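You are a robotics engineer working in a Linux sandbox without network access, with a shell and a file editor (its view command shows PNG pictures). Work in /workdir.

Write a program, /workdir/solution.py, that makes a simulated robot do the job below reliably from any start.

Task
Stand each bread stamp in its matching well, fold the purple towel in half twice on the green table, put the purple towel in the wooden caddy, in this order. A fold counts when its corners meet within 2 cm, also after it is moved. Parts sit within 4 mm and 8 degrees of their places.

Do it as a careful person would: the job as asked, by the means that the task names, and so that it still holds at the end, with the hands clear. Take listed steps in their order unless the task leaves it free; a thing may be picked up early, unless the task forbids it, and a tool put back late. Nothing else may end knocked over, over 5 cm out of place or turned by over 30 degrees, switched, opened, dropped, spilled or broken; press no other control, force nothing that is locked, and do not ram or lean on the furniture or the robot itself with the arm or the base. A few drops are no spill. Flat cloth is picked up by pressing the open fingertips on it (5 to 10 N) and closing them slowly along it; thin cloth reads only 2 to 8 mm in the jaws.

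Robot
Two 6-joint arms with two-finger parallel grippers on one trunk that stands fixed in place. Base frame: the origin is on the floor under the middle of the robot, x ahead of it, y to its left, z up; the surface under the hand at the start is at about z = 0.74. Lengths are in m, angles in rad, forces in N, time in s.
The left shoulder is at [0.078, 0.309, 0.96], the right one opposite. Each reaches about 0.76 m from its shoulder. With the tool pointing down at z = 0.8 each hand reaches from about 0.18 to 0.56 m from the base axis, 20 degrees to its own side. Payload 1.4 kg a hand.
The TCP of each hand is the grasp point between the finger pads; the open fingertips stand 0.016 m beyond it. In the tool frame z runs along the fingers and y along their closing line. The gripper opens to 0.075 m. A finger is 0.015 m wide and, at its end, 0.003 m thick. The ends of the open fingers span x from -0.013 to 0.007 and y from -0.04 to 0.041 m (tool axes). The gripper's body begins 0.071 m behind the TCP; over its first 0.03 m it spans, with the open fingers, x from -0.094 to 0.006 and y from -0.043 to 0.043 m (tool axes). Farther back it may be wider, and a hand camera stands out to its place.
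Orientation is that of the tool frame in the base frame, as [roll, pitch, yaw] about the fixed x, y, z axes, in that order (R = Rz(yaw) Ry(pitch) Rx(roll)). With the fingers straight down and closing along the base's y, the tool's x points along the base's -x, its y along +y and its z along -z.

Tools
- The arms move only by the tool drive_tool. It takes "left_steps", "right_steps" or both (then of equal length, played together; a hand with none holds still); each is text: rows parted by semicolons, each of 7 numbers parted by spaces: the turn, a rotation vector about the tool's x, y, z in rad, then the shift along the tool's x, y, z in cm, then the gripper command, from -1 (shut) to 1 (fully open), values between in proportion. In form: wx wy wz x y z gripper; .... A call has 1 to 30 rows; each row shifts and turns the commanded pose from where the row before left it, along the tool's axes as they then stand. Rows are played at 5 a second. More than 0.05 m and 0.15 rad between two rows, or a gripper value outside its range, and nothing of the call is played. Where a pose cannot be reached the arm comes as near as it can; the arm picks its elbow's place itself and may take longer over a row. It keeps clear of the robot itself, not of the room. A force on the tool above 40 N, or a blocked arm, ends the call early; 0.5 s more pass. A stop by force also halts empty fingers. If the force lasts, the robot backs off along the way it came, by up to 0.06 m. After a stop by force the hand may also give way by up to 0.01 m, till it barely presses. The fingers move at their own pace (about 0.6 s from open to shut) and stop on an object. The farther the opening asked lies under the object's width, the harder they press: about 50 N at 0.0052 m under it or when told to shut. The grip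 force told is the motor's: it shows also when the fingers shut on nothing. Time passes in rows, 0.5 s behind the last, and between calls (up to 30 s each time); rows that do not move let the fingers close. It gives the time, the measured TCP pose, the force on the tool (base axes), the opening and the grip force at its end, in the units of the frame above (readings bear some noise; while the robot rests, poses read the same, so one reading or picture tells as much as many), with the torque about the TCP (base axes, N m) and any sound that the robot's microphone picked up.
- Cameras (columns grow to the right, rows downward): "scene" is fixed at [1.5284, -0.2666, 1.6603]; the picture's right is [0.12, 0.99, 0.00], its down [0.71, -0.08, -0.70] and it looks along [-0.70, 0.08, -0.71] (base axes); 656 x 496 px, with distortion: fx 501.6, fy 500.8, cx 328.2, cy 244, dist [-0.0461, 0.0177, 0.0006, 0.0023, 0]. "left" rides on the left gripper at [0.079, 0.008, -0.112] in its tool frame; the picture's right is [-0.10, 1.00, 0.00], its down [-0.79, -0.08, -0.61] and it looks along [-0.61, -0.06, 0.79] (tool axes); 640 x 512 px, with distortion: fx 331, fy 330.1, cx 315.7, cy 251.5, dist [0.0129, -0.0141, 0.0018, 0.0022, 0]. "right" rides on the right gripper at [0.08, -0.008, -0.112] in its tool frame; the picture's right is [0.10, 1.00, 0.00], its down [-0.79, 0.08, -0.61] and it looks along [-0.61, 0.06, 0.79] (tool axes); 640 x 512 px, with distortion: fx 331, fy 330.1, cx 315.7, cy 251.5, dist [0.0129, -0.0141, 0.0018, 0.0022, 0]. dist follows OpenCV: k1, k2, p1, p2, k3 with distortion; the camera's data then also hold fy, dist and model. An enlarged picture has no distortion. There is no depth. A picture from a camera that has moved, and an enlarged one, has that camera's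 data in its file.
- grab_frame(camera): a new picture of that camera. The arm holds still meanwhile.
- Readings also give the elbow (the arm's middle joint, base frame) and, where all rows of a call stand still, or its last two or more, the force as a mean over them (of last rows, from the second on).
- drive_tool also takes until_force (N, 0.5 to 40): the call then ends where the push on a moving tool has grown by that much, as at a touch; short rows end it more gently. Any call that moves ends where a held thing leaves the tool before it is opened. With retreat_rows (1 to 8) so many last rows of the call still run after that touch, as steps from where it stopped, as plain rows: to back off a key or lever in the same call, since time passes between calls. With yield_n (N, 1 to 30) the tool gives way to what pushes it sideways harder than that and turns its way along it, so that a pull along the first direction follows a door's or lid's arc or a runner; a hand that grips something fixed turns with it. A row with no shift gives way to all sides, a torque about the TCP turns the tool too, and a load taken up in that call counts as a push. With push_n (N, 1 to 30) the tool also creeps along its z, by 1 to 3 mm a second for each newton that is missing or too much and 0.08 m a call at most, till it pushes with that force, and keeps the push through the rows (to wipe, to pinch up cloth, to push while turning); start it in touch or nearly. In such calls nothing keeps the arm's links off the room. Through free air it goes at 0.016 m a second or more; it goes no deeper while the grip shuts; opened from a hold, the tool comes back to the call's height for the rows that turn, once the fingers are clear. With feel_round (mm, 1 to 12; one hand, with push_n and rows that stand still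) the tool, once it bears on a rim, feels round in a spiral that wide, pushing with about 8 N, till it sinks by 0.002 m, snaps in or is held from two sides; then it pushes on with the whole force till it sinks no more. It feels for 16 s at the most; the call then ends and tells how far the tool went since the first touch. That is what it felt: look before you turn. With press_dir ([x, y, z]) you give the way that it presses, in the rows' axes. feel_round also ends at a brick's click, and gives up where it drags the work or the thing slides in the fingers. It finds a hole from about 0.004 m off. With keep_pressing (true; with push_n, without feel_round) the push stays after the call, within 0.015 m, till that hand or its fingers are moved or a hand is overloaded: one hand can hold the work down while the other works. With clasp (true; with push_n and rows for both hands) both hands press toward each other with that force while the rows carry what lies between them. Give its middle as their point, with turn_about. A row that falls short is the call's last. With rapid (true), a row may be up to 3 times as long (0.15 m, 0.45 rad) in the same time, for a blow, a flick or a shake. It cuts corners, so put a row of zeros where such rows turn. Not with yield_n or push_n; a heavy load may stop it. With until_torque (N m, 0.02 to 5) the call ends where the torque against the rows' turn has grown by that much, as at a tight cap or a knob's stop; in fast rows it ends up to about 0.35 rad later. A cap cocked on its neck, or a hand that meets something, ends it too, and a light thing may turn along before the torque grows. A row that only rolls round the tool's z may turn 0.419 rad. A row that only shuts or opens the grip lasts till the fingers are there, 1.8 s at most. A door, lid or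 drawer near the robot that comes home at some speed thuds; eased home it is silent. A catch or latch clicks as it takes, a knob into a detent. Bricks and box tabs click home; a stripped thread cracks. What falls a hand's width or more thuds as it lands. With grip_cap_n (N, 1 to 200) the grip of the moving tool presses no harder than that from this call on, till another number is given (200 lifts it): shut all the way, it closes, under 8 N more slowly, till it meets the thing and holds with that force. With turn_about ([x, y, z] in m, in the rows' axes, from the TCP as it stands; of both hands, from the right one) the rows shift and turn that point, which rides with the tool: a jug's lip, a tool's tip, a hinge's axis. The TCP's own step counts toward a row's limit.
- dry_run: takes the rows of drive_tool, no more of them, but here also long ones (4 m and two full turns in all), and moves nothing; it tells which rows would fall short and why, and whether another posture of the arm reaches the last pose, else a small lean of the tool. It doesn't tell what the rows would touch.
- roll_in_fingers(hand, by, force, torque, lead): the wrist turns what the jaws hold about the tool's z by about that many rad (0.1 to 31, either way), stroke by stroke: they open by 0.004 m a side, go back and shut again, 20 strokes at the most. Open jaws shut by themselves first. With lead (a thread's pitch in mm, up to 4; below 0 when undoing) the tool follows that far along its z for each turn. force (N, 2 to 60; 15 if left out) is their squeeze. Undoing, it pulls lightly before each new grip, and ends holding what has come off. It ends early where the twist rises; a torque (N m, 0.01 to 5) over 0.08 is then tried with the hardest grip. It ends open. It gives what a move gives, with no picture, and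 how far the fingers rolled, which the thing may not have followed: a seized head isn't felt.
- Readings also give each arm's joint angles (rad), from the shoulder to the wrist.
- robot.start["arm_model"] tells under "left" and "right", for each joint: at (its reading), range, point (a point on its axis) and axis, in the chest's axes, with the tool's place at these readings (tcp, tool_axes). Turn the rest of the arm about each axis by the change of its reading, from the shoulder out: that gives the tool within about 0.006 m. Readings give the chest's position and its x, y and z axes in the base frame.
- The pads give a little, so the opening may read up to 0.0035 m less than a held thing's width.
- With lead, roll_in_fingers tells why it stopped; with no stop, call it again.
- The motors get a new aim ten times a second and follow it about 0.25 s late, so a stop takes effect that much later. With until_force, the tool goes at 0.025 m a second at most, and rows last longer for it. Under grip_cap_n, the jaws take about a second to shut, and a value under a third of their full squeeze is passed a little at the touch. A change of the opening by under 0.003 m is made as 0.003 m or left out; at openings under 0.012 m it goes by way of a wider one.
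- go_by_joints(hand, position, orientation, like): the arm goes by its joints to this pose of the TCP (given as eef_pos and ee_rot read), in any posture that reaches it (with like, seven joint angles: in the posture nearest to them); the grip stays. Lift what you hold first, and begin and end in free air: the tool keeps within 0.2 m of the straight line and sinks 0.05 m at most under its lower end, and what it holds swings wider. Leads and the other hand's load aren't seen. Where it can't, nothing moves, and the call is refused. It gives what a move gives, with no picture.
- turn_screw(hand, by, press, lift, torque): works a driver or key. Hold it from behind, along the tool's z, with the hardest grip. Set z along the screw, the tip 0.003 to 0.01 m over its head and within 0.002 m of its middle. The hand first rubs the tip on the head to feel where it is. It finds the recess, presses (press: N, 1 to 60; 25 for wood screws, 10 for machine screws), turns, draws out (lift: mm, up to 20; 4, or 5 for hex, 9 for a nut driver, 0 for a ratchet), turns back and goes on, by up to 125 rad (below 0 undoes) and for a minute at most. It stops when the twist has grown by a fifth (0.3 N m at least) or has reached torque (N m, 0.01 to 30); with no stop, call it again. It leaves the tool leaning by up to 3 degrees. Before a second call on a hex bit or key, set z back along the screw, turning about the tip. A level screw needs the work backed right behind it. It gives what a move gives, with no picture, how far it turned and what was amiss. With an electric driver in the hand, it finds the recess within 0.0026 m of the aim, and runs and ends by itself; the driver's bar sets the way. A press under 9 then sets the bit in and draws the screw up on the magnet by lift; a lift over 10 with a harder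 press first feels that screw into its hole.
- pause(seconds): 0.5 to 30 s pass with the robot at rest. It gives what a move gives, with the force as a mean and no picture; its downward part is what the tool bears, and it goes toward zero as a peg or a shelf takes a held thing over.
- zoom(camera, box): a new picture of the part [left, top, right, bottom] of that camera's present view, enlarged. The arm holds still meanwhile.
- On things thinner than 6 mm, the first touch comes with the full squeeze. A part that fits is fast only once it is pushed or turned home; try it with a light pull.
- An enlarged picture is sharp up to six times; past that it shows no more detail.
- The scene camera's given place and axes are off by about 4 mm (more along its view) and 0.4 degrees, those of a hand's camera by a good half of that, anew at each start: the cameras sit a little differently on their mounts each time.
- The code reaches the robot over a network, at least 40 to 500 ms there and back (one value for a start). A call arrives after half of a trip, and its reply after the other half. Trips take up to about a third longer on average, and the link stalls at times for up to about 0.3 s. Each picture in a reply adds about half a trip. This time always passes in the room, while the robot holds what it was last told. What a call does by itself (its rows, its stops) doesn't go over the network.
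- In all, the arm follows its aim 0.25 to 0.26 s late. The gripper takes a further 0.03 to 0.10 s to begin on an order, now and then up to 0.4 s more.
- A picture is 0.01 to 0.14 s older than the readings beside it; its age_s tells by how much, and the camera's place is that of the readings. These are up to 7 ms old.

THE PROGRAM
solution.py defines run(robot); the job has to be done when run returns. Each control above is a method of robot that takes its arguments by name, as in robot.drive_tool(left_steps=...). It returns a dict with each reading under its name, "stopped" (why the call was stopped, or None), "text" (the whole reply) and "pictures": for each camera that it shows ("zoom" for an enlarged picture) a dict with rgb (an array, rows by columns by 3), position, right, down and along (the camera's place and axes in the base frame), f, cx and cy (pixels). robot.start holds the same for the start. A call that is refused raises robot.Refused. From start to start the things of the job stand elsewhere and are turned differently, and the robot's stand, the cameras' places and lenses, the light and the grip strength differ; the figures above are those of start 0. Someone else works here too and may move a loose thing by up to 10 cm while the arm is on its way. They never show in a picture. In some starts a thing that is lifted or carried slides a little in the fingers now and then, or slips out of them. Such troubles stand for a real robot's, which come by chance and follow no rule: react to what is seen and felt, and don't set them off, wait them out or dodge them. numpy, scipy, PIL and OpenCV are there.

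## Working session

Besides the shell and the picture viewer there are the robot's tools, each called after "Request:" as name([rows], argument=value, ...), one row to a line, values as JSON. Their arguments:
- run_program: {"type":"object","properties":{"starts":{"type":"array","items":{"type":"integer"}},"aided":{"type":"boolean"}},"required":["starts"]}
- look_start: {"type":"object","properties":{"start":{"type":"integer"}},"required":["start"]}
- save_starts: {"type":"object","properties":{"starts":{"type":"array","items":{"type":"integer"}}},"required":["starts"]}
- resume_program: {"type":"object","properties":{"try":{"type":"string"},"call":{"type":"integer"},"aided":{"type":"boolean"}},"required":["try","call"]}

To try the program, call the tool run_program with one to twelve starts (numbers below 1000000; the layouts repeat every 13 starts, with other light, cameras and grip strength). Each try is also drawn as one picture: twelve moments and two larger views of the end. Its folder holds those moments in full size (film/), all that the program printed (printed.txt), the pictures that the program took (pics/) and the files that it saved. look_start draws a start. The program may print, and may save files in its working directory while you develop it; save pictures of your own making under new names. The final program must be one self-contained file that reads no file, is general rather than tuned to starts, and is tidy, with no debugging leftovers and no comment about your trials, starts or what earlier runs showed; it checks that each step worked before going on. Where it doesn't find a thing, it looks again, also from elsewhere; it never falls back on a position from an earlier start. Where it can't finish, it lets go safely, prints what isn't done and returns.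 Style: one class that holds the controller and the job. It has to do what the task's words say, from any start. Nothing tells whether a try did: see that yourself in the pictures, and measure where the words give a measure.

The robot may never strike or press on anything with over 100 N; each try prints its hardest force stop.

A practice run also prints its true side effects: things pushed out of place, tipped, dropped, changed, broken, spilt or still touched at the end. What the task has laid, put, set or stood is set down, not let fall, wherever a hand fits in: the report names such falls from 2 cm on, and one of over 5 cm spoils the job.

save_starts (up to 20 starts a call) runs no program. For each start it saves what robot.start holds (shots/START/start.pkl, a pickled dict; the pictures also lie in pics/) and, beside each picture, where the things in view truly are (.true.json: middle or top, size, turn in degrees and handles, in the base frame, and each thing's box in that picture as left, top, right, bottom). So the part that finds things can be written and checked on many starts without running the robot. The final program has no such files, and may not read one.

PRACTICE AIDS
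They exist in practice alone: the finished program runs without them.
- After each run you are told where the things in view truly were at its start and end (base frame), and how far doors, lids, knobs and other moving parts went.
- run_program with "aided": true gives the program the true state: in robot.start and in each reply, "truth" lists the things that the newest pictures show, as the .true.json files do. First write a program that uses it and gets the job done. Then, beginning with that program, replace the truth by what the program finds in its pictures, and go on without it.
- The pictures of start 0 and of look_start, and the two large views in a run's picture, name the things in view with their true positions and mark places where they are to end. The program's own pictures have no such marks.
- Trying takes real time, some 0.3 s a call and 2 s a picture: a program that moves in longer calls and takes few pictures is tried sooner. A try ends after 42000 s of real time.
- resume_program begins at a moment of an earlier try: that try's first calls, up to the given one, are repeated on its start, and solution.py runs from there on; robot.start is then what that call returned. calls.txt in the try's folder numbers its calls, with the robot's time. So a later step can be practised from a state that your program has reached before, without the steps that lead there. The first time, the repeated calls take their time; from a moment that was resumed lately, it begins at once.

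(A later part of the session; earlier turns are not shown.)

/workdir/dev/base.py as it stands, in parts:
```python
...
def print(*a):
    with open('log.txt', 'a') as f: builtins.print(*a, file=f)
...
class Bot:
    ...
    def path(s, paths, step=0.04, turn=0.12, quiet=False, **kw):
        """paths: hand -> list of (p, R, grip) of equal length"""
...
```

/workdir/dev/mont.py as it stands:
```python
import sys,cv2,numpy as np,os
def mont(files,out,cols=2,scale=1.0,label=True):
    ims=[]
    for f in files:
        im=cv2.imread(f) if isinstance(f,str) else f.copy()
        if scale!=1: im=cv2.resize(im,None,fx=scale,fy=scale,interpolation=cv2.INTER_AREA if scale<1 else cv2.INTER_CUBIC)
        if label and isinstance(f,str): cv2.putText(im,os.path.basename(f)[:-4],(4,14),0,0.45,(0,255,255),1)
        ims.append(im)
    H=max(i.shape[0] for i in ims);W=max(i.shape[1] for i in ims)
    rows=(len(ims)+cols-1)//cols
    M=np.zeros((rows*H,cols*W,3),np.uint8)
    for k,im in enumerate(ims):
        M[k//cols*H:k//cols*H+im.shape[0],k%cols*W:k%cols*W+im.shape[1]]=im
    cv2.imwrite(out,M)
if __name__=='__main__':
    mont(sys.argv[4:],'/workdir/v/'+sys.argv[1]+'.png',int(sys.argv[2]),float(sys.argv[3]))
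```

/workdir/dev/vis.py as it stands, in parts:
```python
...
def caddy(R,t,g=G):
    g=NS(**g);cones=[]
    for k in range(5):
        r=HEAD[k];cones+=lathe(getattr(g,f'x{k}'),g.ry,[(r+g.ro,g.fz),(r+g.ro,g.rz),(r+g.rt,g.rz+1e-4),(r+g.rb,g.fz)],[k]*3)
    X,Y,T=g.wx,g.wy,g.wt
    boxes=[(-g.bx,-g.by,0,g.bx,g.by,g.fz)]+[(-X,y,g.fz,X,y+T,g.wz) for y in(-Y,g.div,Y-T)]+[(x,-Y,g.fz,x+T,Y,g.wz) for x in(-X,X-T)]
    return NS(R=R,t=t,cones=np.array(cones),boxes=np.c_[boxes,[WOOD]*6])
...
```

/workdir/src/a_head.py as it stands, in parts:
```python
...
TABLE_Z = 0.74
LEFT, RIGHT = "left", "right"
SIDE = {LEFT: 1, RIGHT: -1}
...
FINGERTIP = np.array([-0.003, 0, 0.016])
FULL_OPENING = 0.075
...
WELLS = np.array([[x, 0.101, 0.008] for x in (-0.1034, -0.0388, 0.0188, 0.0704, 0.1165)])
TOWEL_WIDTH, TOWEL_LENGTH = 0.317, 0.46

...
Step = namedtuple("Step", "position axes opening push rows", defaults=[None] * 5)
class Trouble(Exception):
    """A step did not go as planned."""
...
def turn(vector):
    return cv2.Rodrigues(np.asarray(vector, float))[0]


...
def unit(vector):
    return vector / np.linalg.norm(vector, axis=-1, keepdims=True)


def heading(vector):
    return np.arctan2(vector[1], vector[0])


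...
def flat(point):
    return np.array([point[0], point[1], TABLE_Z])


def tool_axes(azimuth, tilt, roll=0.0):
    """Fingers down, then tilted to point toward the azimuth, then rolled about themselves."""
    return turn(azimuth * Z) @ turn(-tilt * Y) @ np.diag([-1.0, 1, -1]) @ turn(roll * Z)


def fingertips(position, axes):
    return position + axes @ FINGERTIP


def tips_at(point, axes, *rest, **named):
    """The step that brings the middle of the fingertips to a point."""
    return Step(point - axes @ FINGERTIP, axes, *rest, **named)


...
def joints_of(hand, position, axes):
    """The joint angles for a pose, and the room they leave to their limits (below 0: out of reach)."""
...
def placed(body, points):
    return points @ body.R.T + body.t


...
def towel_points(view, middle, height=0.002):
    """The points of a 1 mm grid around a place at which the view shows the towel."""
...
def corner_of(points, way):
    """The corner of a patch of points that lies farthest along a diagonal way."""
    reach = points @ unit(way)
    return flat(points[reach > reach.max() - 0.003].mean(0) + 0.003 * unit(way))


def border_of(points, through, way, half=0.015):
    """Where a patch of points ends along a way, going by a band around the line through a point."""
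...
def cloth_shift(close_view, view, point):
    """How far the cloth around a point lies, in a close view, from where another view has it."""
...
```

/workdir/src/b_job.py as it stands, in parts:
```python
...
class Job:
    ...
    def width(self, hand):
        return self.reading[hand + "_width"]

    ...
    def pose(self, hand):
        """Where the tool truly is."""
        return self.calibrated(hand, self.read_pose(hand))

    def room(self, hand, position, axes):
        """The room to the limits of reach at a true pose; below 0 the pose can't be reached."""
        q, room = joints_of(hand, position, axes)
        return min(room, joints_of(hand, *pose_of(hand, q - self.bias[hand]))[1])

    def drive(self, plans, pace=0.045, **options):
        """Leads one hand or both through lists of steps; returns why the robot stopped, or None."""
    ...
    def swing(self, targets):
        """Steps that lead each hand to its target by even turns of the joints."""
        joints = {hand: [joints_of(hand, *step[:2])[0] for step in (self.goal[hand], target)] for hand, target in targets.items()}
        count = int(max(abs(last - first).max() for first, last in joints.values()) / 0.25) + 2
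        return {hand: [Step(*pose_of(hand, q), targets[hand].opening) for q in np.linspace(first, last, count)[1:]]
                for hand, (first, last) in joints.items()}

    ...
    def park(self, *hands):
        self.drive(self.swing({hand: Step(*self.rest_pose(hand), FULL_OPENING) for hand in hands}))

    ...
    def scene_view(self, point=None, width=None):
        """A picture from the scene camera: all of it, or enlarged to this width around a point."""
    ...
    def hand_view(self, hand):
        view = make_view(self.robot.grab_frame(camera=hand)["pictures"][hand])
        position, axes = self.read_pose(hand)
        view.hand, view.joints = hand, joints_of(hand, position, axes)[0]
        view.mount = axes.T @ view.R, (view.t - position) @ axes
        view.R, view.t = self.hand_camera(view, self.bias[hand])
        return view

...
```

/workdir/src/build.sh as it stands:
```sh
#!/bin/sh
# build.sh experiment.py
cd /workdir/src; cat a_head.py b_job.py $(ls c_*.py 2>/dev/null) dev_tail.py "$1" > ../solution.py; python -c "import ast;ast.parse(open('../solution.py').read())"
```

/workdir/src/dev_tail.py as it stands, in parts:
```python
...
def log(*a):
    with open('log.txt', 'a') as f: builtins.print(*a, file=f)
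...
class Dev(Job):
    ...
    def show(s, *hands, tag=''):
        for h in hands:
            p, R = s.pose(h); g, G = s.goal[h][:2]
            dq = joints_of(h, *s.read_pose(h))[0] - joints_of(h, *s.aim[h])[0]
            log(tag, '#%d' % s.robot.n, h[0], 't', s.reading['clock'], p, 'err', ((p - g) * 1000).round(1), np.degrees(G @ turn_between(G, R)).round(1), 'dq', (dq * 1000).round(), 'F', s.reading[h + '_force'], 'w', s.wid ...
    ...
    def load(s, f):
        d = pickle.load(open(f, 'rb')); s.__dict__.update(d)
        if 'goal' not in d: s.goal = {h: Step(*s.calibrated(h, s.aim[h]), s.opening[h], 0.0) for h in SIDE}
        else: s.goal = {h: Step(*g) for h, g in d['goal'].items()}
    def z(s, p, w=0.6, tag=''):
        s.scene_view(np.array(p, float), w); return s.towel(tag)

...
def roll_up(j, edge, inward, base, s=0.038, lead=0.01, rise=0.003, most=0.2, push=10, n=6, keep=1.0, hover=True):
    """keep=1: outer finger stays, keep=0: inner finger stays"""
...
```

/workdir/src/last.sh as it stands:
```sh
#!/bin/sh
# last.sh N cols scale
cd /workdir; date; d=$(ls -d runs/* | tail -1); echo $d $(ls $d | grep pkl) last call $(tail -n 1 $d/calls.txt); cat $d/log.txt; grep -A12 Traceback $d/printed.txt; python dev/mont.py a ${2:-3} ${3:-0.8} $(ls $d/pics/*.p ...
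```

View /workdir/start0/pics/000_scene.png

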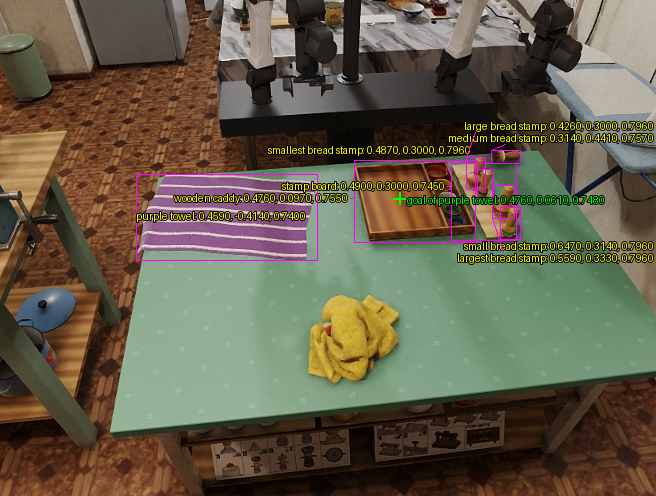

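```bash
cd /workdir/src; for f in e11 e12 e13 e14 e15; do echo "=== $f"; cat $f.py; done; cd ../runs; for r in 019* 023* 024*; do echo "== $r"; cat $r/log.txt; done; cat ../dev/mock.py
```

```text
=== e11
def run(robot):
    j = Dev(robot); j.load('/workdir/runs/019_start4/005_state.pkl'); t0 = time.time()
    M, A = j.M, tool_axes(0, 0)
    j.drive(j.swing({RIGHT: tips_at(M + 0.21 * Z - 0.06 * X, A, 0.075)}))
    P = towel_points(j.hand_view(RIGHT), M, 0.003)
    K = [corner_of(P, s * X + u * Y) for s, u in ((1, 1), (-1, 1), (-1, -1), (1, -1))]; log('K', np.array(K)[:, :2].round(3).tolist())
    along = unit(K[1] - K[2]); across = np.cross(along, Z); mid = (K[1] + K[2]) / 2
    M = mid + 0.072 * across; A = tool_axes(heading(across), 0); log(M, heading(across))
    j.drive({RIGHT: [tips_at(M + 0.015 * Z, A, 0.05)]}); j.hand_view(RIGHT); j.z(M, 0.55); j.show(RIGHT)
    j.M, j.A = M, A; j.save()
    j.pinch({RIGHT: M}, {RIGHT: A}, 0.05); j.show(RIGHT)
    B = tool_axes(heading(across), 0.3)
    j.drive({RIGHT: [tips_at(M + 0.02 * Z, A, push=0, rows=2), tips_at(M + 0.26 * Z, A)]}, pace=0.03); j.z(M + 0.13 * Z, 0.5, 'hang'); j.save()
    y = j.table_corner[1]
    j.drive({RIGHT: [tips_at(flat([0.39, y - 0.035]) + 0.26 * Z, A), tips_at(flat([0.39, y - 0.035]) + 0.06 * Z, A)]}, pace=0.035); j.z([0.39, y, 0.7], 0.5, 'low')
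    j.drive({RIGHT: [tips_at(flat([0.39, y + 0.1]) + 0.045 * Z, A), tips_at(flat([0.39, y + 0.25]) + 0.02 * Z, A)]}, pace=0.025); j.z([0.39, y + 0.13, 0.74], 0.45, 'laid')
    j.save(); log('real', time.time() - t0)
=== e12
def run(robot):
    j = Dev(robot); j.load('/workdir/runs/020_start4/005_state.pkl'); t0 = time.time()
    M, A = j.M, j.A
    j.pinch({RIGHT: M}, {RIGHT: A}, 0.05); j.show(RIGHT); j.hand_view(RIGHT); j.z(M, 0.5, 'pinched')
    B = A @ turn(0.12 * Y); log(B[:, 2])
    if B[0, 2] < 0: B = A @ turn(-0.12 * Y)
    j.drive({RIGHT: [tips_at(M + 0.02 * Z, A, push=0, rows=2), tips_at(M + 0.15 * Z - 0.02 * X, A), tips_at(M + 0.25 * Z - 0.04 * X, B)]}, pace=0.03); j.z(M + 0.13 * Z, 0.5, 'hang'); j.save()
    y = j.table_corner[1]
    j.drive({RIGHT: [tips_at(flat([0.35, y - 0.035]) + 0.24 * Z, B), tips_at(flat([0.39, y - 0.035]) + 0.06 * Z, A)]}, pace=0.035); j.z([0.39, y, 0.7], 0.5, 'low')
    j.drive({RIGHT: [tips_at(flat([0.39, y + 0.1]) + 0.045 * Z, A), tips_at(flat([0.39, y + 0.25]) + 0.02 * Z, A)]}, pace=0.025); j.z([0.39, y + 0.13, 0.74], 0.45, 'laid')
    j.save(); log('real', time.time() - t0)
=== e13
def run(robot):
    j = Dev(robot); j.load('/workdir/runs/020_start4/005_state.pkl'); t0 = time.time()
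    M, A = j.M, j.A
    def C():
        j.robot.zoom(camera='scene', box=[200, 100, 400, 250]); return np.array(j.robot.truth['purple towel']['own_corners'])[:, :2] * 1000
    c0 = C()
    for F, gap, n, dx in ((16, .04, 6, 0), (4, .04, 6, 0), (8, .04, 1, 0), (8, .04, 6, 0.03), (8, .04, 16, 0)):
        P = M + dx * X
        j.drive({RIGHT: [tips_at(P + 0.006 * Z, A, gap), tips_at(P - 0.002 * Z, A, push=F, rows=3), Step(rows=1), Step(opening=0.012, rows=n), Step(opening=0.0), Step(rows=2)]})
        r = j.reading; c1 = C()
        j.drive({RIGHT: [Step(push=3), Step(opening=gap + 0.008, rows=4), Step(rows=1), tips_at(P + 0.01 * Z, A, push=0, rows=2)]}); c2 = C()
        log((F, gap, n, dx), r['right_force'], r['right_width'], r['right_grip_force'], 'dy', (c1 - c0)[:, 1], 'dx', (c1 - c0)[:, 0], 'after dy', (c2 - c0)[:, 1], 'dx', (c2 - c0)[:, 0]); c0 = c2
    j.z(M, 0.55); log('real', time.time() - t0)
=== e14
def run(robot):
    j = Dev(robot); j.load('/workdir/runs/019_start4/003_state.pkl'); t0 = time.time()
    gap, s = 0.045, 0.036
    M = flat([0.395, -0.02]); A = j.cloth_axes(RIGHT, [M + 0.03 * Z, M + 0.19 * Z], Y); log(A[:, 2])
    j.drive(j.swing({RIGHT: tips_at(M + 0.08 * Z - 0.04 * X, A, gap)}))
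    P = towel_points(j.hand_view(RIGHT), M, 0.003)
    corner, back = corner_of(P, -X + Y), corner_of(P, X + Y)
    line = corner[0] + 0.072; edge = P[abs(P[:, 0] - line) < 0.01][:, 1].max(); log(corner, back, 'edge', edge)
    B = flat([line, edge - s]); M = B + gap / 2 * Y
    j.drive({RIGHT: [tips_at(M + 0.015 * Z, A, gap)]}); j.hand_view(RIGHT); j.B, j.A, j.rel = B, A, corner - B; j.save()
    j.pinch({RIGHT: M}, {RIGHT: A}, gap, {RIGHT: -Y}); j.show(RIGHT); j.hand_view(RIGHT); j.towel('pinched')
    zt = 0.23 - j.rel[1] - 0.02; top = flat([line, j.caddy.t[1] - 0.2])
    j.drive({RIGHT: [tips_at(B + 0.02 * Z, A, push=0, rows=2), tips_at(top + zt * Z, A)]}, pace=0.025)
    j.hand_view(RIGHT); C = j.z([0.39, -0.1, 0.8], 0.55, 'up'); j.save()
    T = flat((C[2] + C[3]) / 2) + [-0.002, -0.003, 0]; E = T + [-j.rel[0], j.rel[1], 0]
    def L(a): return turn(a * X) @ tool_axes(0, 0.1)
    j.drive({RIGHT: [tips_at(E + 0.13 * Y + 0.125 * Z, L(0.3)), tips_at(E + 0.05 * Y + 0.055 * Z, L(0.7)), tips_at(E + 0.012 * Z, L(0.95))]}, pace=0.02)
    j.show(RIGHT); j.z([0.39, -0.12, 0.75], 0.45, 'down'); j.save()
    j.drive({RIGHT: [tips_at(E + 0.02 * Z + 0.005 * Y, L(0.95), 0.025, rows=2), Step(rows=1), tips_at(E + 0.03 * Z - 0.05 * Y, L(0.95), rows=3), tips_at(E + 0.1 * Z - 0.09 * Y, L(0.6))]})
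    j.z([0.39, -0.12, 0.75], 0.4, 'folded'); j.save(); log('real', time.time() - t0)
=== e15
def run(robot):
    j = Dev(robot); j.load('/workdir/runs/025_start4/002_state.pkl'); t0 = time.time(); j.take_over(LEFT); j.goal[LEFT] = j.goal[LEFT]._replace(opening=0.0)
    import copy
    B, A = j.B, j.A
    j.row_to(LEFT, tips_at(B - 0.002 * Z, A, 0.0, 8.0))
    def up(p, R): return tips_at(p, j.leaned(LEFT, p, R), push=0)
    j.drive({LEFT: [up(B + 0.02 * Z + 0.01 * Y, A), up(B + 0.14 * Z + 0.06 * Y, A), up(B + 0.27 * Z + 0.1 * Y, A)]}, pace=0.03); j.show(LEFT)
    j.z([0.39, -0.05, 0.87], 0.45, 'up'); j.save()
    y = j.caddy.t[1] - 0.036; x = j.caddy.t[0]
    def at(dx, z, tilt): return up(np.array([x + dx, y, TABLE_Z + z]), tool_axes(0, tilt, ROLL))
    ROLL = min((np.pi / 2, -np.pi / 2), key=lambda r: np.linalg.norm(turn_between(turn(np.pi / 2 * Z) @ A, tool_axes(0, 0, r))))
    j.drive({LEFT: [at(0.0, 0.27, 0.4), at(0.125, 0.26, 0.55)]}, pace=0.03); j.z([x + 0.1, y, 0.87], 0.45, 'over'); j.save()
    j.drive({LEFT: [at(0.105, 0.22, 0.55), at(0.06, 0.19, 0.55), at(0.0, 0.135, 0.55)]}, pace=0.015); j.z([x + 0.05, y, 0.8], 0.4, 'broom')
    j.drive({LEFT: [at(-0.06, 0.07, 0.6), at(-0.09, 0.03, 0.6)]}, pace=0.018); j.z([x, y, 0.75], 0.4, 'laid')
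    j.drive({LEFT: [Step(opening=0.03, rows=2), at(-0.115, 0.06, 0.6), at(-0.14, 0.15, 0.6)]}, pace=0.02); j.park(LEFT)
    j.z([x, y, 0.75], 0.4, 'in'); j.save()
    log('real', time.time() - t0)
== 019_start4
caddy yaw 0.016635881059754574 fix [-0.0025 -0.0033  0.0166] [0.0116 0.0124 0.0022] {'left': array([ 0.0033,  0.0009,  0.0023, -0.0239,  0.0134,  0.086 ]), 'right': array([ 0.0101,  0.004 ,  0.0088, -0.0237,  0.0622,  0.0162])}
TOWEL strip #3 [[0.327, 0.009, 0.741], [0.32, 0.001, 0.743], [0.324, -0.455, 0.743], [0.322, -0.451, 0.741]] d01,02,03,12,13,23 [ 11. 464. 460. 456. 452.   5.] top 0.756 open 0.52
K [[0.472, -0.006], [0.33, -0.004], [0.341, -0.46], [0.496, -0.463]]
width -0.009848994854635003 0.1458463046552528
[ 0.1494  0.0035 -0.9888]
real 52.09165167808533
== 023_start4
[ 0.0998  0.     -0.995 ]
[0.3264 0.0007 0.74  ] [ 0.4894 -0.0056  0.74  ] edge -0.0019999999999999983
 #6 r t 94.8 [ 0.3914 -0.0309  0.7547] err [-2.5  7.1  1.1] [1.1 0.6 0.2] dq [  8. -37. -32.  15. -31.   6.] F [0.2, 1.5, 7.9] w 0.0029 39.2
TOWEL pinched #7 [[0.362, 0.01, 0.741], [0.344, 0.006, 0.763], [0.324, -0.441, 0.743], [0.321, -0.436, 0.741]] d01,02,03,12,13,23 [ 29. 453. 448. 448. 443.   6.] top 0.764 open 0.5
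TOWEL up #10 [[0.373, 0.032, 0.91], [0.352, 0.035, 0.921], [0.329, -0.318, 0.743], [0.328, -0.313, 0.741]] d01,02,03,12,13,23 [ 24. 390. 387. 396. 393.   5.] top 0.934 open 0.38
 #11 r t 102.4 [ 0.3954 -0.2916  0.7629] err [1.5 0.9 1.8] [-0.6 -0.3  0.1] dq [  6. -13.   7. -11.   7.  11.] F [0.7, 0.5, 1.6] w 0.0028 38.2
TOWEL down #12 [[0.381, -0.246, 0.776], [0.359, -0.26, 0.795], [0.329, -0.318, 0.743], [0.328, -0.313, 0.741]] d01,02,03,12,13,23 [32. 95. 92. 83. 82.  5.] top 0.805 open 0.27
TOWEL folded #14 [[0.337, -0.309, 0.749], [0.328, -0.31, 0.744], [0.329, -0.317, 0.743], [0.328, -0.313, 0.741]] d01,02,03,12,13,23 [10. 13. 13.  7.  4.  5.] top 0.764 open 0.27
real 247.0698778629303
== 024_start4
TOWEL folded #4 [[0.337, -0.309, 0.749], [0.328, -0.31, 0.744], [0.329, -0.317, 0.743], [0.328, -0.313, 0.741]] d01,02,03,12,13,23 [10. 13. 13.  7.  4.  5.] top 0.764 open 0.27
[ 0.2474  0.     -0.9689]
[ 0.3424 -0.1038  0.74  ] [ 0.5256 -0.1191  0.74  ] edge -0.107
"""mock.py state.pkl zoom_picture_stem [left_stem right_stem]: runs solution.py on an ideal arm with fixed pictures."""
import sys, os, pickle, json, importlib.util, numpy as np, cv2
from scipy.spatial.transform import Rotation
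sys.path.insert(0, '/workdir'); sys.path.insert(0, '/workdir/dev')
import solution as S
from util import loadpic
class Mock:
    class Refused(Exception): pass
    def __init__(s, state, pics):
        d = pickle.load(open(state, 'rb')); s.pose = {h: (np.array(p), np.array(R)) for h, (p, R) in d['aim'].items()}; s.pics = pics; s.w = {h: 0.075 for h in S.SIDE}; s.t = 0
        s.start = s.reply()
    def reply(s, **more):
        r = dict(clock=s.t, stopped=None, text='', truth=[dict(name='purple towel', own_corners=[eval(os.environ.get("C", "[0.33, -0.31, 0.745]"))] * 4, top_z=0, lies_open=0)], **more)
        for h, (p, R) in s.pose.items():
            r.update({h + '_eef_pos': list(p), h + '_ee_rot': list(Rotation.from_matrix(R).as_euler('xyz')), h + '_width': max(s.w[h], 0.004), h + '_grip_force': 50, h + '_force': [0, 0, 0]})
        return r
    def drive_tool(s, **k):
        for h in S.SIDE:
            if h + '_steps' not in k: continue
            rows = [np.array(r.split(), float) for r in k[h + '_steps'].split(';')]; p, R = s.pose[h]
            for r in rows:
                assert np.linalg.norm(r[:3]) <= 0.15 and np.linalg.norm(r[3:6]) <= 5 and abs(r[6]) <= 1.0001, (h, r)
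                p, R = p + R @ r[3:6] / 100, R @ S.turn(r[:3]); s.w[h] = (r[6] + 1) / 2 * 0.075
            s.pose[h] = p, R
        s.t += 0.2 * len(rows) + 0.5
        return s.reply()
    def zoom(s, **k): return s.reply(pictures=dict(zoom=s.pics[0]))
    def grab_frame(s, camera): return s.reply(pictures={camera: s.pics[dict(scene=0, left=1, right=2)[camera] % len(s.pics)]})
    def pause(s, seconds): return s.reply()
m = Mock(os.path.abspath(sys.argv[1]), [loadpic(os.path.abspath(f)) for f in sys.argv[2:]])
os.makedirs('/tmp/mock_start4', exist_ok=True); os.chdir('/tmp/mock_start4'); os.system('rm -f *')
S.log = print; S.Dev.hand_view_real = S.Dev.hand_view; S.Dev.show = lambda *a, **k: None
_t = S.Dev.towel
def quiet(s, tag=''): return np.array(s.robot.truth['purple towel']['own_corners'])
S.Dev.towel = quiet
S.run(m); print('mock time', m.t)
```

```bash
cd /workdir/src; cat > e34.py <<'E'
def run(robot):
    j = Dev(robot); j.load('/workdir/runs/042_start4/004_state.pkl'); t0 = time.time()
    cx, cy = j.caddy.t[:2]
    base = {LEFT: tool_axes(-np.pi / 2, 0.62), RIGHT: tool_axes(np.pi / 2, 0.25)}
    edge = {LEFT: flat([0.5, -0.135]), RIGHT: flat([0.494, -0.283])}
    j.drive({h: [tips_at(edge[h] - 0.025 * X + 0.06 * Z, base[h], 0.075)] for h in SIDE})
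    for h in SIDE:
        Q = towel_points(j.hand_view(h), edge[h], 0.005)
        e = border_of(Q, edge[h], X); log(h, 'far', e, 'end', border_of(Q, e - 0.04 * X, SIDE[h] * Y)); edge[h] = e
    S = roll_up(j, edge, {h: -X for h in SIDE}, base, s=0.042, lead=0.016, rise=0.004, most=0.07, push=9, keep=0.0, hover=False); j.show(*SIDE)
    T = {h: flat(fingertips(*S[h][:2])) for h in SIDE}; span = T[LEFT][1] - T[RIGHT][1]; y0 = T[RIGHT][1]; x0 = T[RIGHT][0]
    y1 = cy - 0.128 + 0.04
    def at(h, x, y, z, f, opening=None, **k):
        tilt = {LEFT: 0.62 - 0.57 * f, RIGHT: 0.25 + 0.35 * f}[h]
        p = flat([x + T[h][0] - x0, y + (h == LEFT) * span]) + z * Z
        for lean in np.arange(0, 1.2, 0.02):
            R = turn(-lean * Y) @ tool_axes(-SIDE[h] * np.pi / 2, tilt)
            if j.room(h, p - R @ FINGERTIP, R) > 0.06: break
        return tips_at(p, R, opening, 0.0, **k)
    def go(P, pace=0.03):
        log(j.drive({h: [at(h, *p) for p in P] for h in SIDE}, pace=pace), [at(h, *P[-1]).axes[:, 2] for h in SIDE])
    go([(x0 - 0.005, y0, 0.025, 0), (x0 - 0.05, y0, 0.11, 0), (x0 - 0.09, y0, 0.165, 0)]); j.z([0.37, -0.2, 0.83], 0.4, 'up')
    xs = cx - 0.115
    go([(0.34, (y0 + y1) / 2, 0.17, 0.6), (xs, y1, 0.17, 1)], 0.035); j.z([xs, cy - 0.03, 0.83], 0.4, 'over')
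    go([(xs, y1, 0.135, 1), (xs + 0.05, y1, 0.1, 1), (xs + 0.11, y1, 0.055, 1), (xs + 0.155, y1, 0.028, 1)], 0.022); j.z([cx, cy - 0.03, 0.76], 0.4, 'laid')
    go([(xs + 0.165, y1, 0.028, 1, 0.03), (xs + 0.195, y1, 0.03, 1), (xs + 0.18, y1, 0.13, 1)], 0.025)
    j.drive({LEFT: [at(LEFT, xs + 0.1, y1 + 0.05, 0.17, 0.8)], RIGHT: [at(RIGHT, xs + 0.1, y1 - 0.1, 0.17, 0.8)]})
    j.park(*SIDE); j.z([cx, cy - 0.03, 0.75], 0.4, 'in')
    log('real', time.time() - t0)
E
./build.sh e34.py; cd ..; ls runs/042_start4/pics runs/042_start4; cat runs/042_start4/calls.txt | tail -5
```

```text
runs/042_start4:
002_state.pkl
004_state.pkl
calls.txt
film
film.png
log.txt
pics
printed.txt
solution.py

runs/042_start4/pics:
072_zoom.json
072_zoom.png
073_zoom.json
073_zoom.png
075_left.json
075_left.png
076_right.json
076_right.png
56 109.5 s zoom
57 109.7 s zoom
58 114.9 s drive_tool
59 115.1 s grab_frame
60 115.3 s grab_frame
```

```bash
cd /workdir; python dev/mock.py runs/042_start4/004_state.pkl runs/042_start4/pics/072_zoom runs/042_start4/pics/075_left runs/042_start4/pics/076_right 2>&1 | tail -20
```

```text
  TEXT 1 
left far [ 0.507 -0.135  0.74 ] end [ 0.467 -0.129  0.74 ]
right far [ 0.483 -0.283  0.74 ] end [ 0.443 -0.339  0.74 ]
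Traceback (most recent call last):
  File "/workdir/dev/mock.py", line 36, in <module>
    S.run(m); print('mock time', m.t)
    ~~~~~^^^
  File "/workdir/solution.py", line 816, in run
    S = roll_up(j, edge, {h: -X for h in SIDE}, base, s=0.042, lead=0.016, rise=0.004, most=0.07, push=9, keep=0.0, hover=False); j.show(*SIDE)
  File "/workdir/solution.py", line 803, in roll_up
    j.drive({h: [st(h, g0, 0.02), st(h, g0, 0.007), st(h, g0, push=push, rows=3)] + [st(h, g) for g in np.linspace(g0, 0.01, n + 1)[1:]] + [Step(opening=0.0), Step(rows=2)] for h in edge})
    ~~~~~~~^^^^^^^^^^^^^^^^^^^^^^^^^^^^^^^^^^^^^^^^^^^^^^^^^^^^^^^^^^^^^^^^^^^^^^^^^^^^^^^^^^^^^^^^^^^^^^^^^^^^^^^^^^^^^^^^^^^^^^^^^^^^^^^^^^^^^^^^^^^^^^^^^^^^^^^^^^^^^^^^^^^^^^^^^^^^^^^^^
  File "/workdir/solution.py", line 736, in drive
    r = super().drive(*a, **k)
  File "/workdir/solution.py", line 523, in drive
    raise Trouble(f"the {hand} hand can't reach that far")
solution.Trouble: the left hand can't reach that far
```

```bash
cd /workdir/src; cat > c_towel.py <<'E'

    # ---- handling cloth

    def tip(self, hand):
        return fingertips(*self.pose(hand))

    def cloth_axes(self, hand, points, across, least=0.0):
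        """The most upright tool whose jaws close level along a direction and that reaches all the points."""
        choices = []
        for sign, tilt in product((1, -1), np.arange(-0.6, 0.61, 0.05)):
            axes = tool_axes(heading(sign * across) - np.pi / 2, tilt)
            room = min(self.room(hand, *tips_at(point, axes)[:2]) for point in points)
            choices.append((abs(tilt - least) + 20 * max(0, 0.08 - room) + 0.05 * abs(joints_of(hand, points[0], axes)[0][5]), room, axes))
        _, room, axes = min(choices, key=lambda choice: choice[0])
        return axes if room > 0.02 else None

    def leaning(self, hand, point, axes, way, *rest, **named):
        """The step to a point with the fingers leaned toward a way as little as the arm's reach allows."""
        for lean in np.arange(0, 1.2, 0.02):
            step = tips_at(point, turn(lean * np.cross(way, Z)) @ axes, *rest, **named)
            if self.room(hand, *step[:2]) > 0.06:
                return step
        raise Trouble(f"the {hand} hand can't reach {point.round(2)}")

    def pinch(self, spots, axes, gap, inward=np.zeros(3)):
        """Presses the open fingertips on the cloth and closes them along it; a finger that lies inward stays still."""
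        aims, misses = dict(spots), dict.fromkeys(spots, 0)

        def pressed(hand, opening, **more):
            return tips_at(aims[hand] - 0.002 * Z + inward * (gap - opening) / 2, axes[hand], opening, **more)

        for _ in range(3):
            aims = {hand: aims[hand] - misses[hand] for hand in spots}
            self.drive({hand: [tips_at(aims[hand] + 0.012 * Z, axes[hand], gap, 0.0), tips_at(aims[hand] + 0.006 * Z, axes[hand]),
                               pressed(hand, gap, push=3, rows=2)] for hand in spots})
            misses = {hand: flat(self.tip(hand)) - spots[hand] for hand in spots}
            if max(abs(misses[hand] @ axes[hand][:, 1]) for hand in spots) < 0.002:
                break
        self.drive({hand: [Step(push=8, rows=2), pressed(hand, 0.012, rows=6), pressed(hand, 0.0), Step(rows=2)] for hand in spots})
        for _ in range(3):
            weak = [hand for hand in spots if self.reading[hand + "_grip_force"] < 15]
            if weak:
                self.drive({hand: [Step(opening=0.008), Step(opening=0.0), Step(rows=2)] for hand in weak})
        return misses

    def find_towel(self):
        """The flat towel's middle and the direction of its short sides, from its far edge."""
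        middle = self.table_corner + [0.2, 0.28, 0]
        view = self.scene_view(middle, 0.75)
        points = towel_points(view, middle)
        if len(points) < 0.5 * TOWEL_WIDTH * TOWEL_LENGTH * 1e6:
            raise Trouble("the towel is not seen lying open")
        far_left, far_right = corner_of(points, X + Y), corner_of(points, X - Y)
        along = unit(far_left - far_right)
        across = np.cross(along, Z)
        whole = np.linalg.norm(far_left - far_right) > TOWEL_LENGTH - 0.015
        far = (far_left + far_right) / 2 if whole else far_left - TOWEL_LENGTH / 2 * along
        return Record(view=view, middle=far - TOWEL_WIDTH / 2 * across, across=across, along=along, whole=whole, points=points)

    def folded_points(self, middle, width):
        points = towel_points(self.scene_view(middle, width), middle, 0.003)
        if len(points) < 0.12 * TOWEL_WIDTH * TOWEL_LENGTH * 1e6:
            raise Trouble("the towel is not seen where it was laid")
        return points

    def drag_towel(self, towel, shift):
        """Slides the towel, with the right hand's open fingers pressed on the side that leads."""
        spots = [towel.middle + (TOWEL_LENGTH / 2 - 0.05) * np.sign(shift @ towel.along) * towel.along + part * towel.across
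                 for part in np.arange(-0.11, 0.111, 0.01)]
        for spot in sorted(spots, key=lambda spot: -unit(spot - towel.middle) @ shift):
            axes = self.cloth_axes(RIGHT, [spot + 0.03 * Z, spot + shift + 0.03 * Z], towel.along)
            if min(spot[0], spot[0] + shift[0]) > self.table_corner[0] + 0.035 and axes is not None:
                break
        else:
            raise Trouble("the towel can't be slid within reach")
        self.drive(self.swing({RIGHT: tips_at(spot + 0.04 * Z, axes, 0.05)}))
        self.drive({RIGHT: [tips_at(spot + 0.005 * Z, axes), tips_at(spot - 0.002 * Z, axes, push=5, rows=2),
                            tips_at(spot + shift - 0.002 * Z, axes), Step(rows=1), Step(push=0), tips_at(spot + shift + 0.04 * Z, axes)]}, pace=0.03)
        self.park(RIGHT)

    def towel_within_reach(self):
        """Slides the towel till both hands reach its long middle line; returns it with their spots and axes."""
        for _ in range(4):
            towel = self.find_towel()
            spots = {hand: towel.middle + SIDE[hand] * HALF_SPAN * towel.along for hand in SIDE}
            axes = {hand: self.cloth_axes(hand, [spots[hand] + 0.03 * Z], towel.across) for hand in SIDE}
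            if towel.whole and all(one is not None and one[2, 2] < -0.86 for one in axes.values()):
                return towel, spots, axes
            goal = flat([self.table_corner[0] + 0.075 + HALF_SPAN * abs(towel.along[0]),
                         self.caddy.t[1] - 0.165 - TOWEL_LENGTH / 2 * towel.along[1] - TOWEL_WIDTH / 2 * abs(towel.across[1])])
            self.drag_towel(towel, np.maximum(goal - towel.middle, [-0.07, -1, 0]))
        raise Trouble("the towel does not come within reach")

    def fold_lengthwise(self):
        """Lifts the towel by its long middle line, so that the halves hang together, and draws it back onto the table."""
        towel, spots, axes = self.towel_within_reach()
        self.drive(self.swing({hand: tips_at(spots[hand] + 0.03 * Z, axes[hand], 0.04) for hand in SIDE}))
        spots = {hand: spots[hand] + cloth_shift(self.hand_view(hand), towel.view, spots[hand])[0] for hand in SIDE}
        self.pinch(spots, axes, 0.04)
        edge = flat([self.table_corner[0], self.caddy.t[1] - 0.41])

        def held(hand, ahead, height, *rest, **named):
            straight = turn(-heading(towel.across) * Z) @ axes[hand]
            return tips_at(edge + [ahead, SIDE[hand] * HALF_SPAN, height], straight, *rest, **named)

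        self.drive({hand: [tips_at(spots[hand] + 0.02 * Z, axes[hand], push=0, rows=2), held(hand, towel.middle[0] - edge[0] - 0.06, 0.13),
                           held(hand, -0.03, 0.17), held(hand, -0.03, 0.05)] for hand in SIDE}, pace=0.03)
        self.drive({hand: [held(hand, 0.08, 0.035), held(hand, 0.145, 0.015), held(hand, 0.157, 0.012, 0.024, rows=2),
                           held(hand, 0.175, 0.012, rows=2), held(hand, 0.165, 0.065)] for hand in SIDE}, pace=0.02)
        self.park(*SIDE)

    def fold_across(self):
        """Takes the strip by its left end, draws it up toward the caddy and lays that end on the other one."""
        middle = flat([self.table_corner[0] + 0.1, self.caddy.t[1] - 0.41])
        points = self.folded_points(middle, 0.6)
        seen_corner = corner_of(points, Y - X)
        spot = seen_corner + [0.072, -0.014, 0]
        axes = self.cloth_axes(RIGHT, [spot, spot + 0.08 * Z], Y)
        self.drive(self.swing({RIGHT: tips_at(spot + [-0.04, 0, 0.08], axes, 0.048)}))
        points = towel_points(self.hand_view(RIGHT), spot, 0.003)
        corner = corner_of(points, Y - X)
        bite = border_of(points, corner + 0.072 * X, Y) - 0.038 * Y
        bite += self.pinch({RIGHT: bite + 0.024 * Y}, {RIGHT: axes}, 0.048, -Y)[RIGHT]
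        top = np.array([bite[0], self.caddy.t[1] - 0.11, TABLE_Z + 0.185])
        self.drive({RIGHT: [tips_at(bite + 0.02 * Z, axes, push=0, rows=2), self.leaning(RIGHT, top, axes, Y)]}, pace=0.025)
        tail = corner_of(self.folded_points(flat(top) - 0.2 * Y, 0.45), -X - Y) + corner - seen_corner
        end = tail + (corner - bite) * [-1, 1, 0]
        self.note(seen_corner=seen_corner, corner=corner, bite=bite, tail=tail, end=end)

        def laid(back, height, lean, *rest, **named):
            return self.leaning(RIGHT, end + [0, back, height], turn(lean * X) @ tool_axes(0, 0.1), X, *rest, **named)

        self.drive({RIGHT: [laid(0.13, 0.125, 0.4), laid(0.05, 0.055, 0.7), laid(0, 0.012, 0.95), Step(rows=1)]}, pace=0.022)
        self.drive({RIGHT: [laid(0.005, 0.02, 0.95, 0.025, rows=2), Step(rows=1), laid(-0.05, 0.03, 0.95, rows=3), laid(-0.09, 0.1, 0.6)]})
        self.park(RIGHT)

    def stow_towel(self):
        """Hangs the folded towel from both hands by its closed long edge and drapes it into the caddy."""
        middle = flat([self.table_corner[0] + 0.1, self.caddy.t[1] - 0.3])
        points = self.folded_points(middle, 0.45)
        middle = flat(points.mean(0))
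        edges, axes, inset = {}, {}, {LEFT: 0.025, RIGHT: 0.04}
        for hand, least in ((LEFT, 0.0), (RIGHT, 0.5)):
            outward = SIDE[hand] * Y
            edges[hand] = border_of(points, border_of(points, middle + 0.04 * X, outward) - inset[hand] * outward, X)
            upright = turn(0.07 * Y) @ tool_axes(heading(-outward), least)
            axes[hand] = self.leaning(hand, edges[hand], upright, -outward).axes
        self.drive(self.swing({hand: self.leaning(hand, edges[hand] + [-0.02, 0, 0.06], axes[hand], X, FULL_OPENING) for hand in SIDE}))
        for hand in SIDE:
            outward, points = SIDE[hand] * Y, towel_points(self.hand_view(hand), edges[hand], 0.005)
            self.note(scene=edges[hand], axes=axes[hand][:, 2])
            edges[hand] = border_of(points, edges[hand], X)
            self.note(hand=edges[hand], end=border_of(points, edges[hand] - 0.04 * X, outward))
        self.pinch({hand: edges[hand] - 0.013 * X for hand in SIDE}, axes, 0.058, -X)
        grips = {hand: edges[hand] - 0.042 * X for hand in SIDE}
        tilts = {hand: np.arcsin(abs(axes[hand][1, 2])) for hand in SIDE}
        start = placed(self.caddy, np.array([-0.115, -0.088, 0]))

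        def held(hand, place, height, part, *rest, **named):
            upright = tool_axes(-SIDE[hand] * np.pi / 2, tilts[hand] * (1 - part * (hand == LEFT)))
            return self.leaning(hand, place + grips[hand] - grips[RIGHT] + height * Z, upright, X, *rest, **named)

        here = grips[RIGHT]
        self.drive({hand: [held(hand, here - 0.005 * X, 0.025, 0, push=0, rows=2), held(hand, here - 0.04 * X, 0.11, 0),
                           held(hand, here - 0.07 * X, 0.165, 0)] for hand in SIDE}, pace=0.03)
        self.peek(here + [-0.07, 0.07, 0.09], "up")
        self.drive({hand: [held(hand, (here - 0.07 * X + start) / 2, 0.17, 0.5), held(hand, start, 0.17, 1)] for hand in SIDE}, pace=0.035)
        self.peek(start + [0, 0.07, 0.09], "over")
        self.drive({hand: [held(hand, start + ahead * X, height, 1) for ahead, height in ((0, 0.135), (0.05, 0.1), (0.11, 0.055), (0.155, 0.028))]
                    for hand in SIDE}, pace=0.022)
        self.peek(start + [0.1, 0.07, 0.02], "laid")
        self.drive({hand: [held(hand, start + 0.165 * X, 0.028, 1, 0.03, rows=2), held(hand, start + 0.19 * X, 0.03, 1),
                           held(hand, start + 0.16 * X, 0.13, 1), held(hand, start + 0.06 * (X + SIDE[hand] * Y), 0.17, 1)] for hand in SIDE}, pace=0.03)
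        self.park(*SIDE)
E
sed -i 's/^TOWEL_WIDTH, TOWEL_LENGTH = 0.317, 0.46$/TOWEL_WIDTH, TOWEL_LENGTH = 0.317, 0.46\nHALF_SPAN = 0.175  # from the open towel'"'"'s middle to where a hand takes it/' a_head.py
cat >> dev_tail.py <<'E'
Dev.note = lambda s, **k: log('  note', '#%d' % s.robot.n, ' '.join(f'{a} {np.round(b, 4)}' for a, b in k.items()))
def _peek(s, p, tag, w=0.4):
    s.z(p, w, tag); log('    widths', s.width(LEFT), s.width(RIGHT))
Dev.peek = _peek
E
cat > e35.py <<'E'
def run(robot):
    j = Dev(robot); j.load('/workdir/runs/019_start4/003_state.pkl'); t0 = time.time()
    j.fold_across(); j.towel('folded'); log('real', time.time() - t0)
    j.stow_towel(); j.peek(j.caddy.t, 'in'); log('real', time.time() - t0)
E
./build.sh e35.py; cd ..; ls runs/019_start4 runs/019_start4/pics runs/023_start4/pics;  grep -n "^3[6-9]\|^40" runs/019_start4/calls.txt; python - <<'E'
import pickle,sys
sys.path.insert(0,'/workdir')
d=pickle.load(open('/workdir/runs/019_start4/003_state.pkl','rb')); print(d['table_corner'], d['caddy'].t, d['aim'])
E
```

```text
runs/019_start4:
003_state.pkl
005_state.pkl
calls.txt
film
film.png
log.txt
pics
printed.txt
solution.py

runs/019_start4/pics:
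046_zoom.json
046_zoom.png
050_zoom.json
050_zoom.png
053_right.json
053_right.png

runs/023_start4/pics:
051_zoom.json
051_zoom.png
053_right.json
053_right.png
056_right.json
056_right.png
060_right.json
060_right.png
062_right.json
062_right.png
063_zoom.json
063_zoom.png
066_zoom.json
066_zoom.png
068_zoom.json
068_zoom.png
36:36 79.4 s drive_tool
37:37 84.2 s drive_tool
38:38 84.3 s zoom
39:39 87.2 s drive_tool
40:40 87.3 s grab_frame
[ 0.28239115 -0.52851228  0.74      ] [0.47639115 0.18748772 0.74      ] {'left': (array([0.23427116, 0.41888876, 1.06016605]), array([[-0.84269172, -0.48375999,  0.23631958],
       [-0.46241278,  0.87513365,  0.1425325 ],
       [-0.27576274,  0.01083377, -0.96116468]])), 'right': (array([ 0.2401562 , -0.41109859,  1.06269133]), array([[-0.80093761,  0.53438842,  0.27005178],
       [ 0.52607104,  0.84345254, -0.10879832],
       [-0.28591643,  0.05492576, -0.95667913]]))}
```

Request:
resume_program(try="019_start4", call=38, aided=true)

```text
start 4: the program ran to its end; ended at 135 s after 26 calls; force stops 0; side effects: none; picture: runs/046_start4/film.png
truly, at the start (base frame, m): wooden caddy middle [0.47, 0.19, 0.755], turned 90.0 degrees; smallest bread stamp middle [0.479, 0.393, 0.796], turned 92.0 degrees; small bread stamp middle [0.612, 0.427, 0.796], turned 101.0 degrees; medium bread stamp middle [0.342, 0.416, 0.796], turned -164.0 degrees; large bread stamp middle [0.418, 0.391, 0.796], turned 92.0 degrees; largest bread stamp middle [0.546, 0.395, 0.796], turned 92.0 degrees; purple towel middle [0.457, -0.304, 0.741], its own corners [[0.643, -0.087, 0.741], [0.329, -0.055, 0.742], [0.278, -0.513, 0.741], [0.593, -0.546, 0.74]], 100% lying open; green table top [0.67, 0.07, 0.74],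 turned 90.0 degrees; wooden caddy top [0.47, 0.154, 0.748], turned 90.0 degrees; stamp board middle [0.482, 0.393, 0.745], turned 92.0 degrees
truly, at the end (base frame, m): wooden caddy middle [0.47, 0.19, 0.755], turned 90.0 degrees; smallest bread stamp middle [0.479, 0.393, 0.796], turned 92.0 degrees; small bread stamp middle [0.612, 0.427, 0.796], turned 101.0 degrees; medium bread stamp middle [0.342, 0.416, 0.796], turned -164.0 degrees; large bread stamp middle [0.418, 0.391, 0.796], turned 92.0 degrees; largest bread stamp middle [0.546, 0.395, 0.796], turned 92.0 degrees; purple towel middle [0.449, 0.218, 0.764], its own corners [[0.389, 0.101, 0.751], [0.38, 0.109, 0.749], [0.317, 0.181, 0.788], [0.316, 0.19, 0.787]], 31% lying open; green table top [0.67, 0.07, 0.74], turned 90.0 degrees; wooden caddy top [0.47, 0.154, 0.748], turned 90.0 degrees; stamp board middle [0.482, 0.393, 0.745], turned 92.0 degrees
```

```bash
cd /workdir; src/last.sh 9 3 0.7
```

```text
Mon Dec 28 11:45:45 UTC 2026
runs/046_start4 002_state.pkl 004_state.pkl 005_state.pkl 006_state.pkl 007_state.pkl 009_state.pkl 010_state.pkl 011_state.pkl 013_state.pkl 016_state.pkl 017_state.pkl 018_state.pkl 020_state.pkl 022_state.pkl 024_state.pkl 025_state.pkl last call 64 134.6 s zoom
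  note #8 seen_corner [ 0.3301 -0.0042  0.74  ] corner [0.3274 0.0015 0.74  ] bite [ 0.399  -0.0426  0.74  ] tail [ 0.3309 -0.2331  0.74  ] end [ 0.4024 -0.189   0.74  ]
TOWEL folded #11 [[0.339, -0.223, 0.746], [0.331, -0.223, 0.744], [0.321, -0.233, 0.743], [0.319, -0.229, 0.741]] d01,02,03,12,13,23 [ 8. 21. 21. 14. 14.  5.] top 0.764 open 0.29
real 139.0182023048401
  note #14 scene [ 0.4734 -0.0325  0.74  ] axes [-0.0699 -0.2565 -0.964 ]
  note #14 hand [ 0.4854 -0.0325  0.74  ] end [ 0.4454 -0.0205  0.74  ]
  note #15 scene [ 0.4964 -0.2065  0.74  ] axes [-0.0614  0.4794 -0.8754]
  note #15 hand [ 0.4874 -0.2065  0.74  ] end [ 0.4474 -0.2545  0.74  ]
TOWEL up #19 [[0.353, -0.202, 0.782], [0.359, -0.2, 0.767], [0.348, -0.153, 0.743], [0.346, -0.149, 0.741]] d01,02,03,12,13,23 [16. 63. 67. 54. 59.  5.] top 0.927 open 0.13
    widths 0.0038 0.0072
TOWEL over #21 [[0.349, 0.094, 0.789], [0.355, 0.107, 0.773], [0.289, 0.149, 0.742], [0.293, 0.158, 0.741]] d01,02,03,12,13,23 [21. 94. 98. 84. 86. 10.] top 0.934 open 0.14
    widths 0.0038 0.0072
TOWEL laid #23 [[0.387, 0.091, 0.749], [0.377, 0.1, 0.749], [0.304, 0.168, 0.78], [0.302, 0.177, 0.776]] d01,02,03,12,13,23 [ 13. 117. 124. 104. 111.  10.] top 0.796 open 0.28
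    widths 0.004 0.0071
TOWEL in #26 [[0.389, 0.101, 0.751], [0.38, 0.109, 0.749], [0.317, 0.181, 0.788], [0.316, 0.19, 0.787]] d01,02,03,12,13,23 [ 12. 114. 121. 103. 110.   9.] top 0.799 open 0.31
    widths 0.075 0.0749
real 344.2870442867279
```

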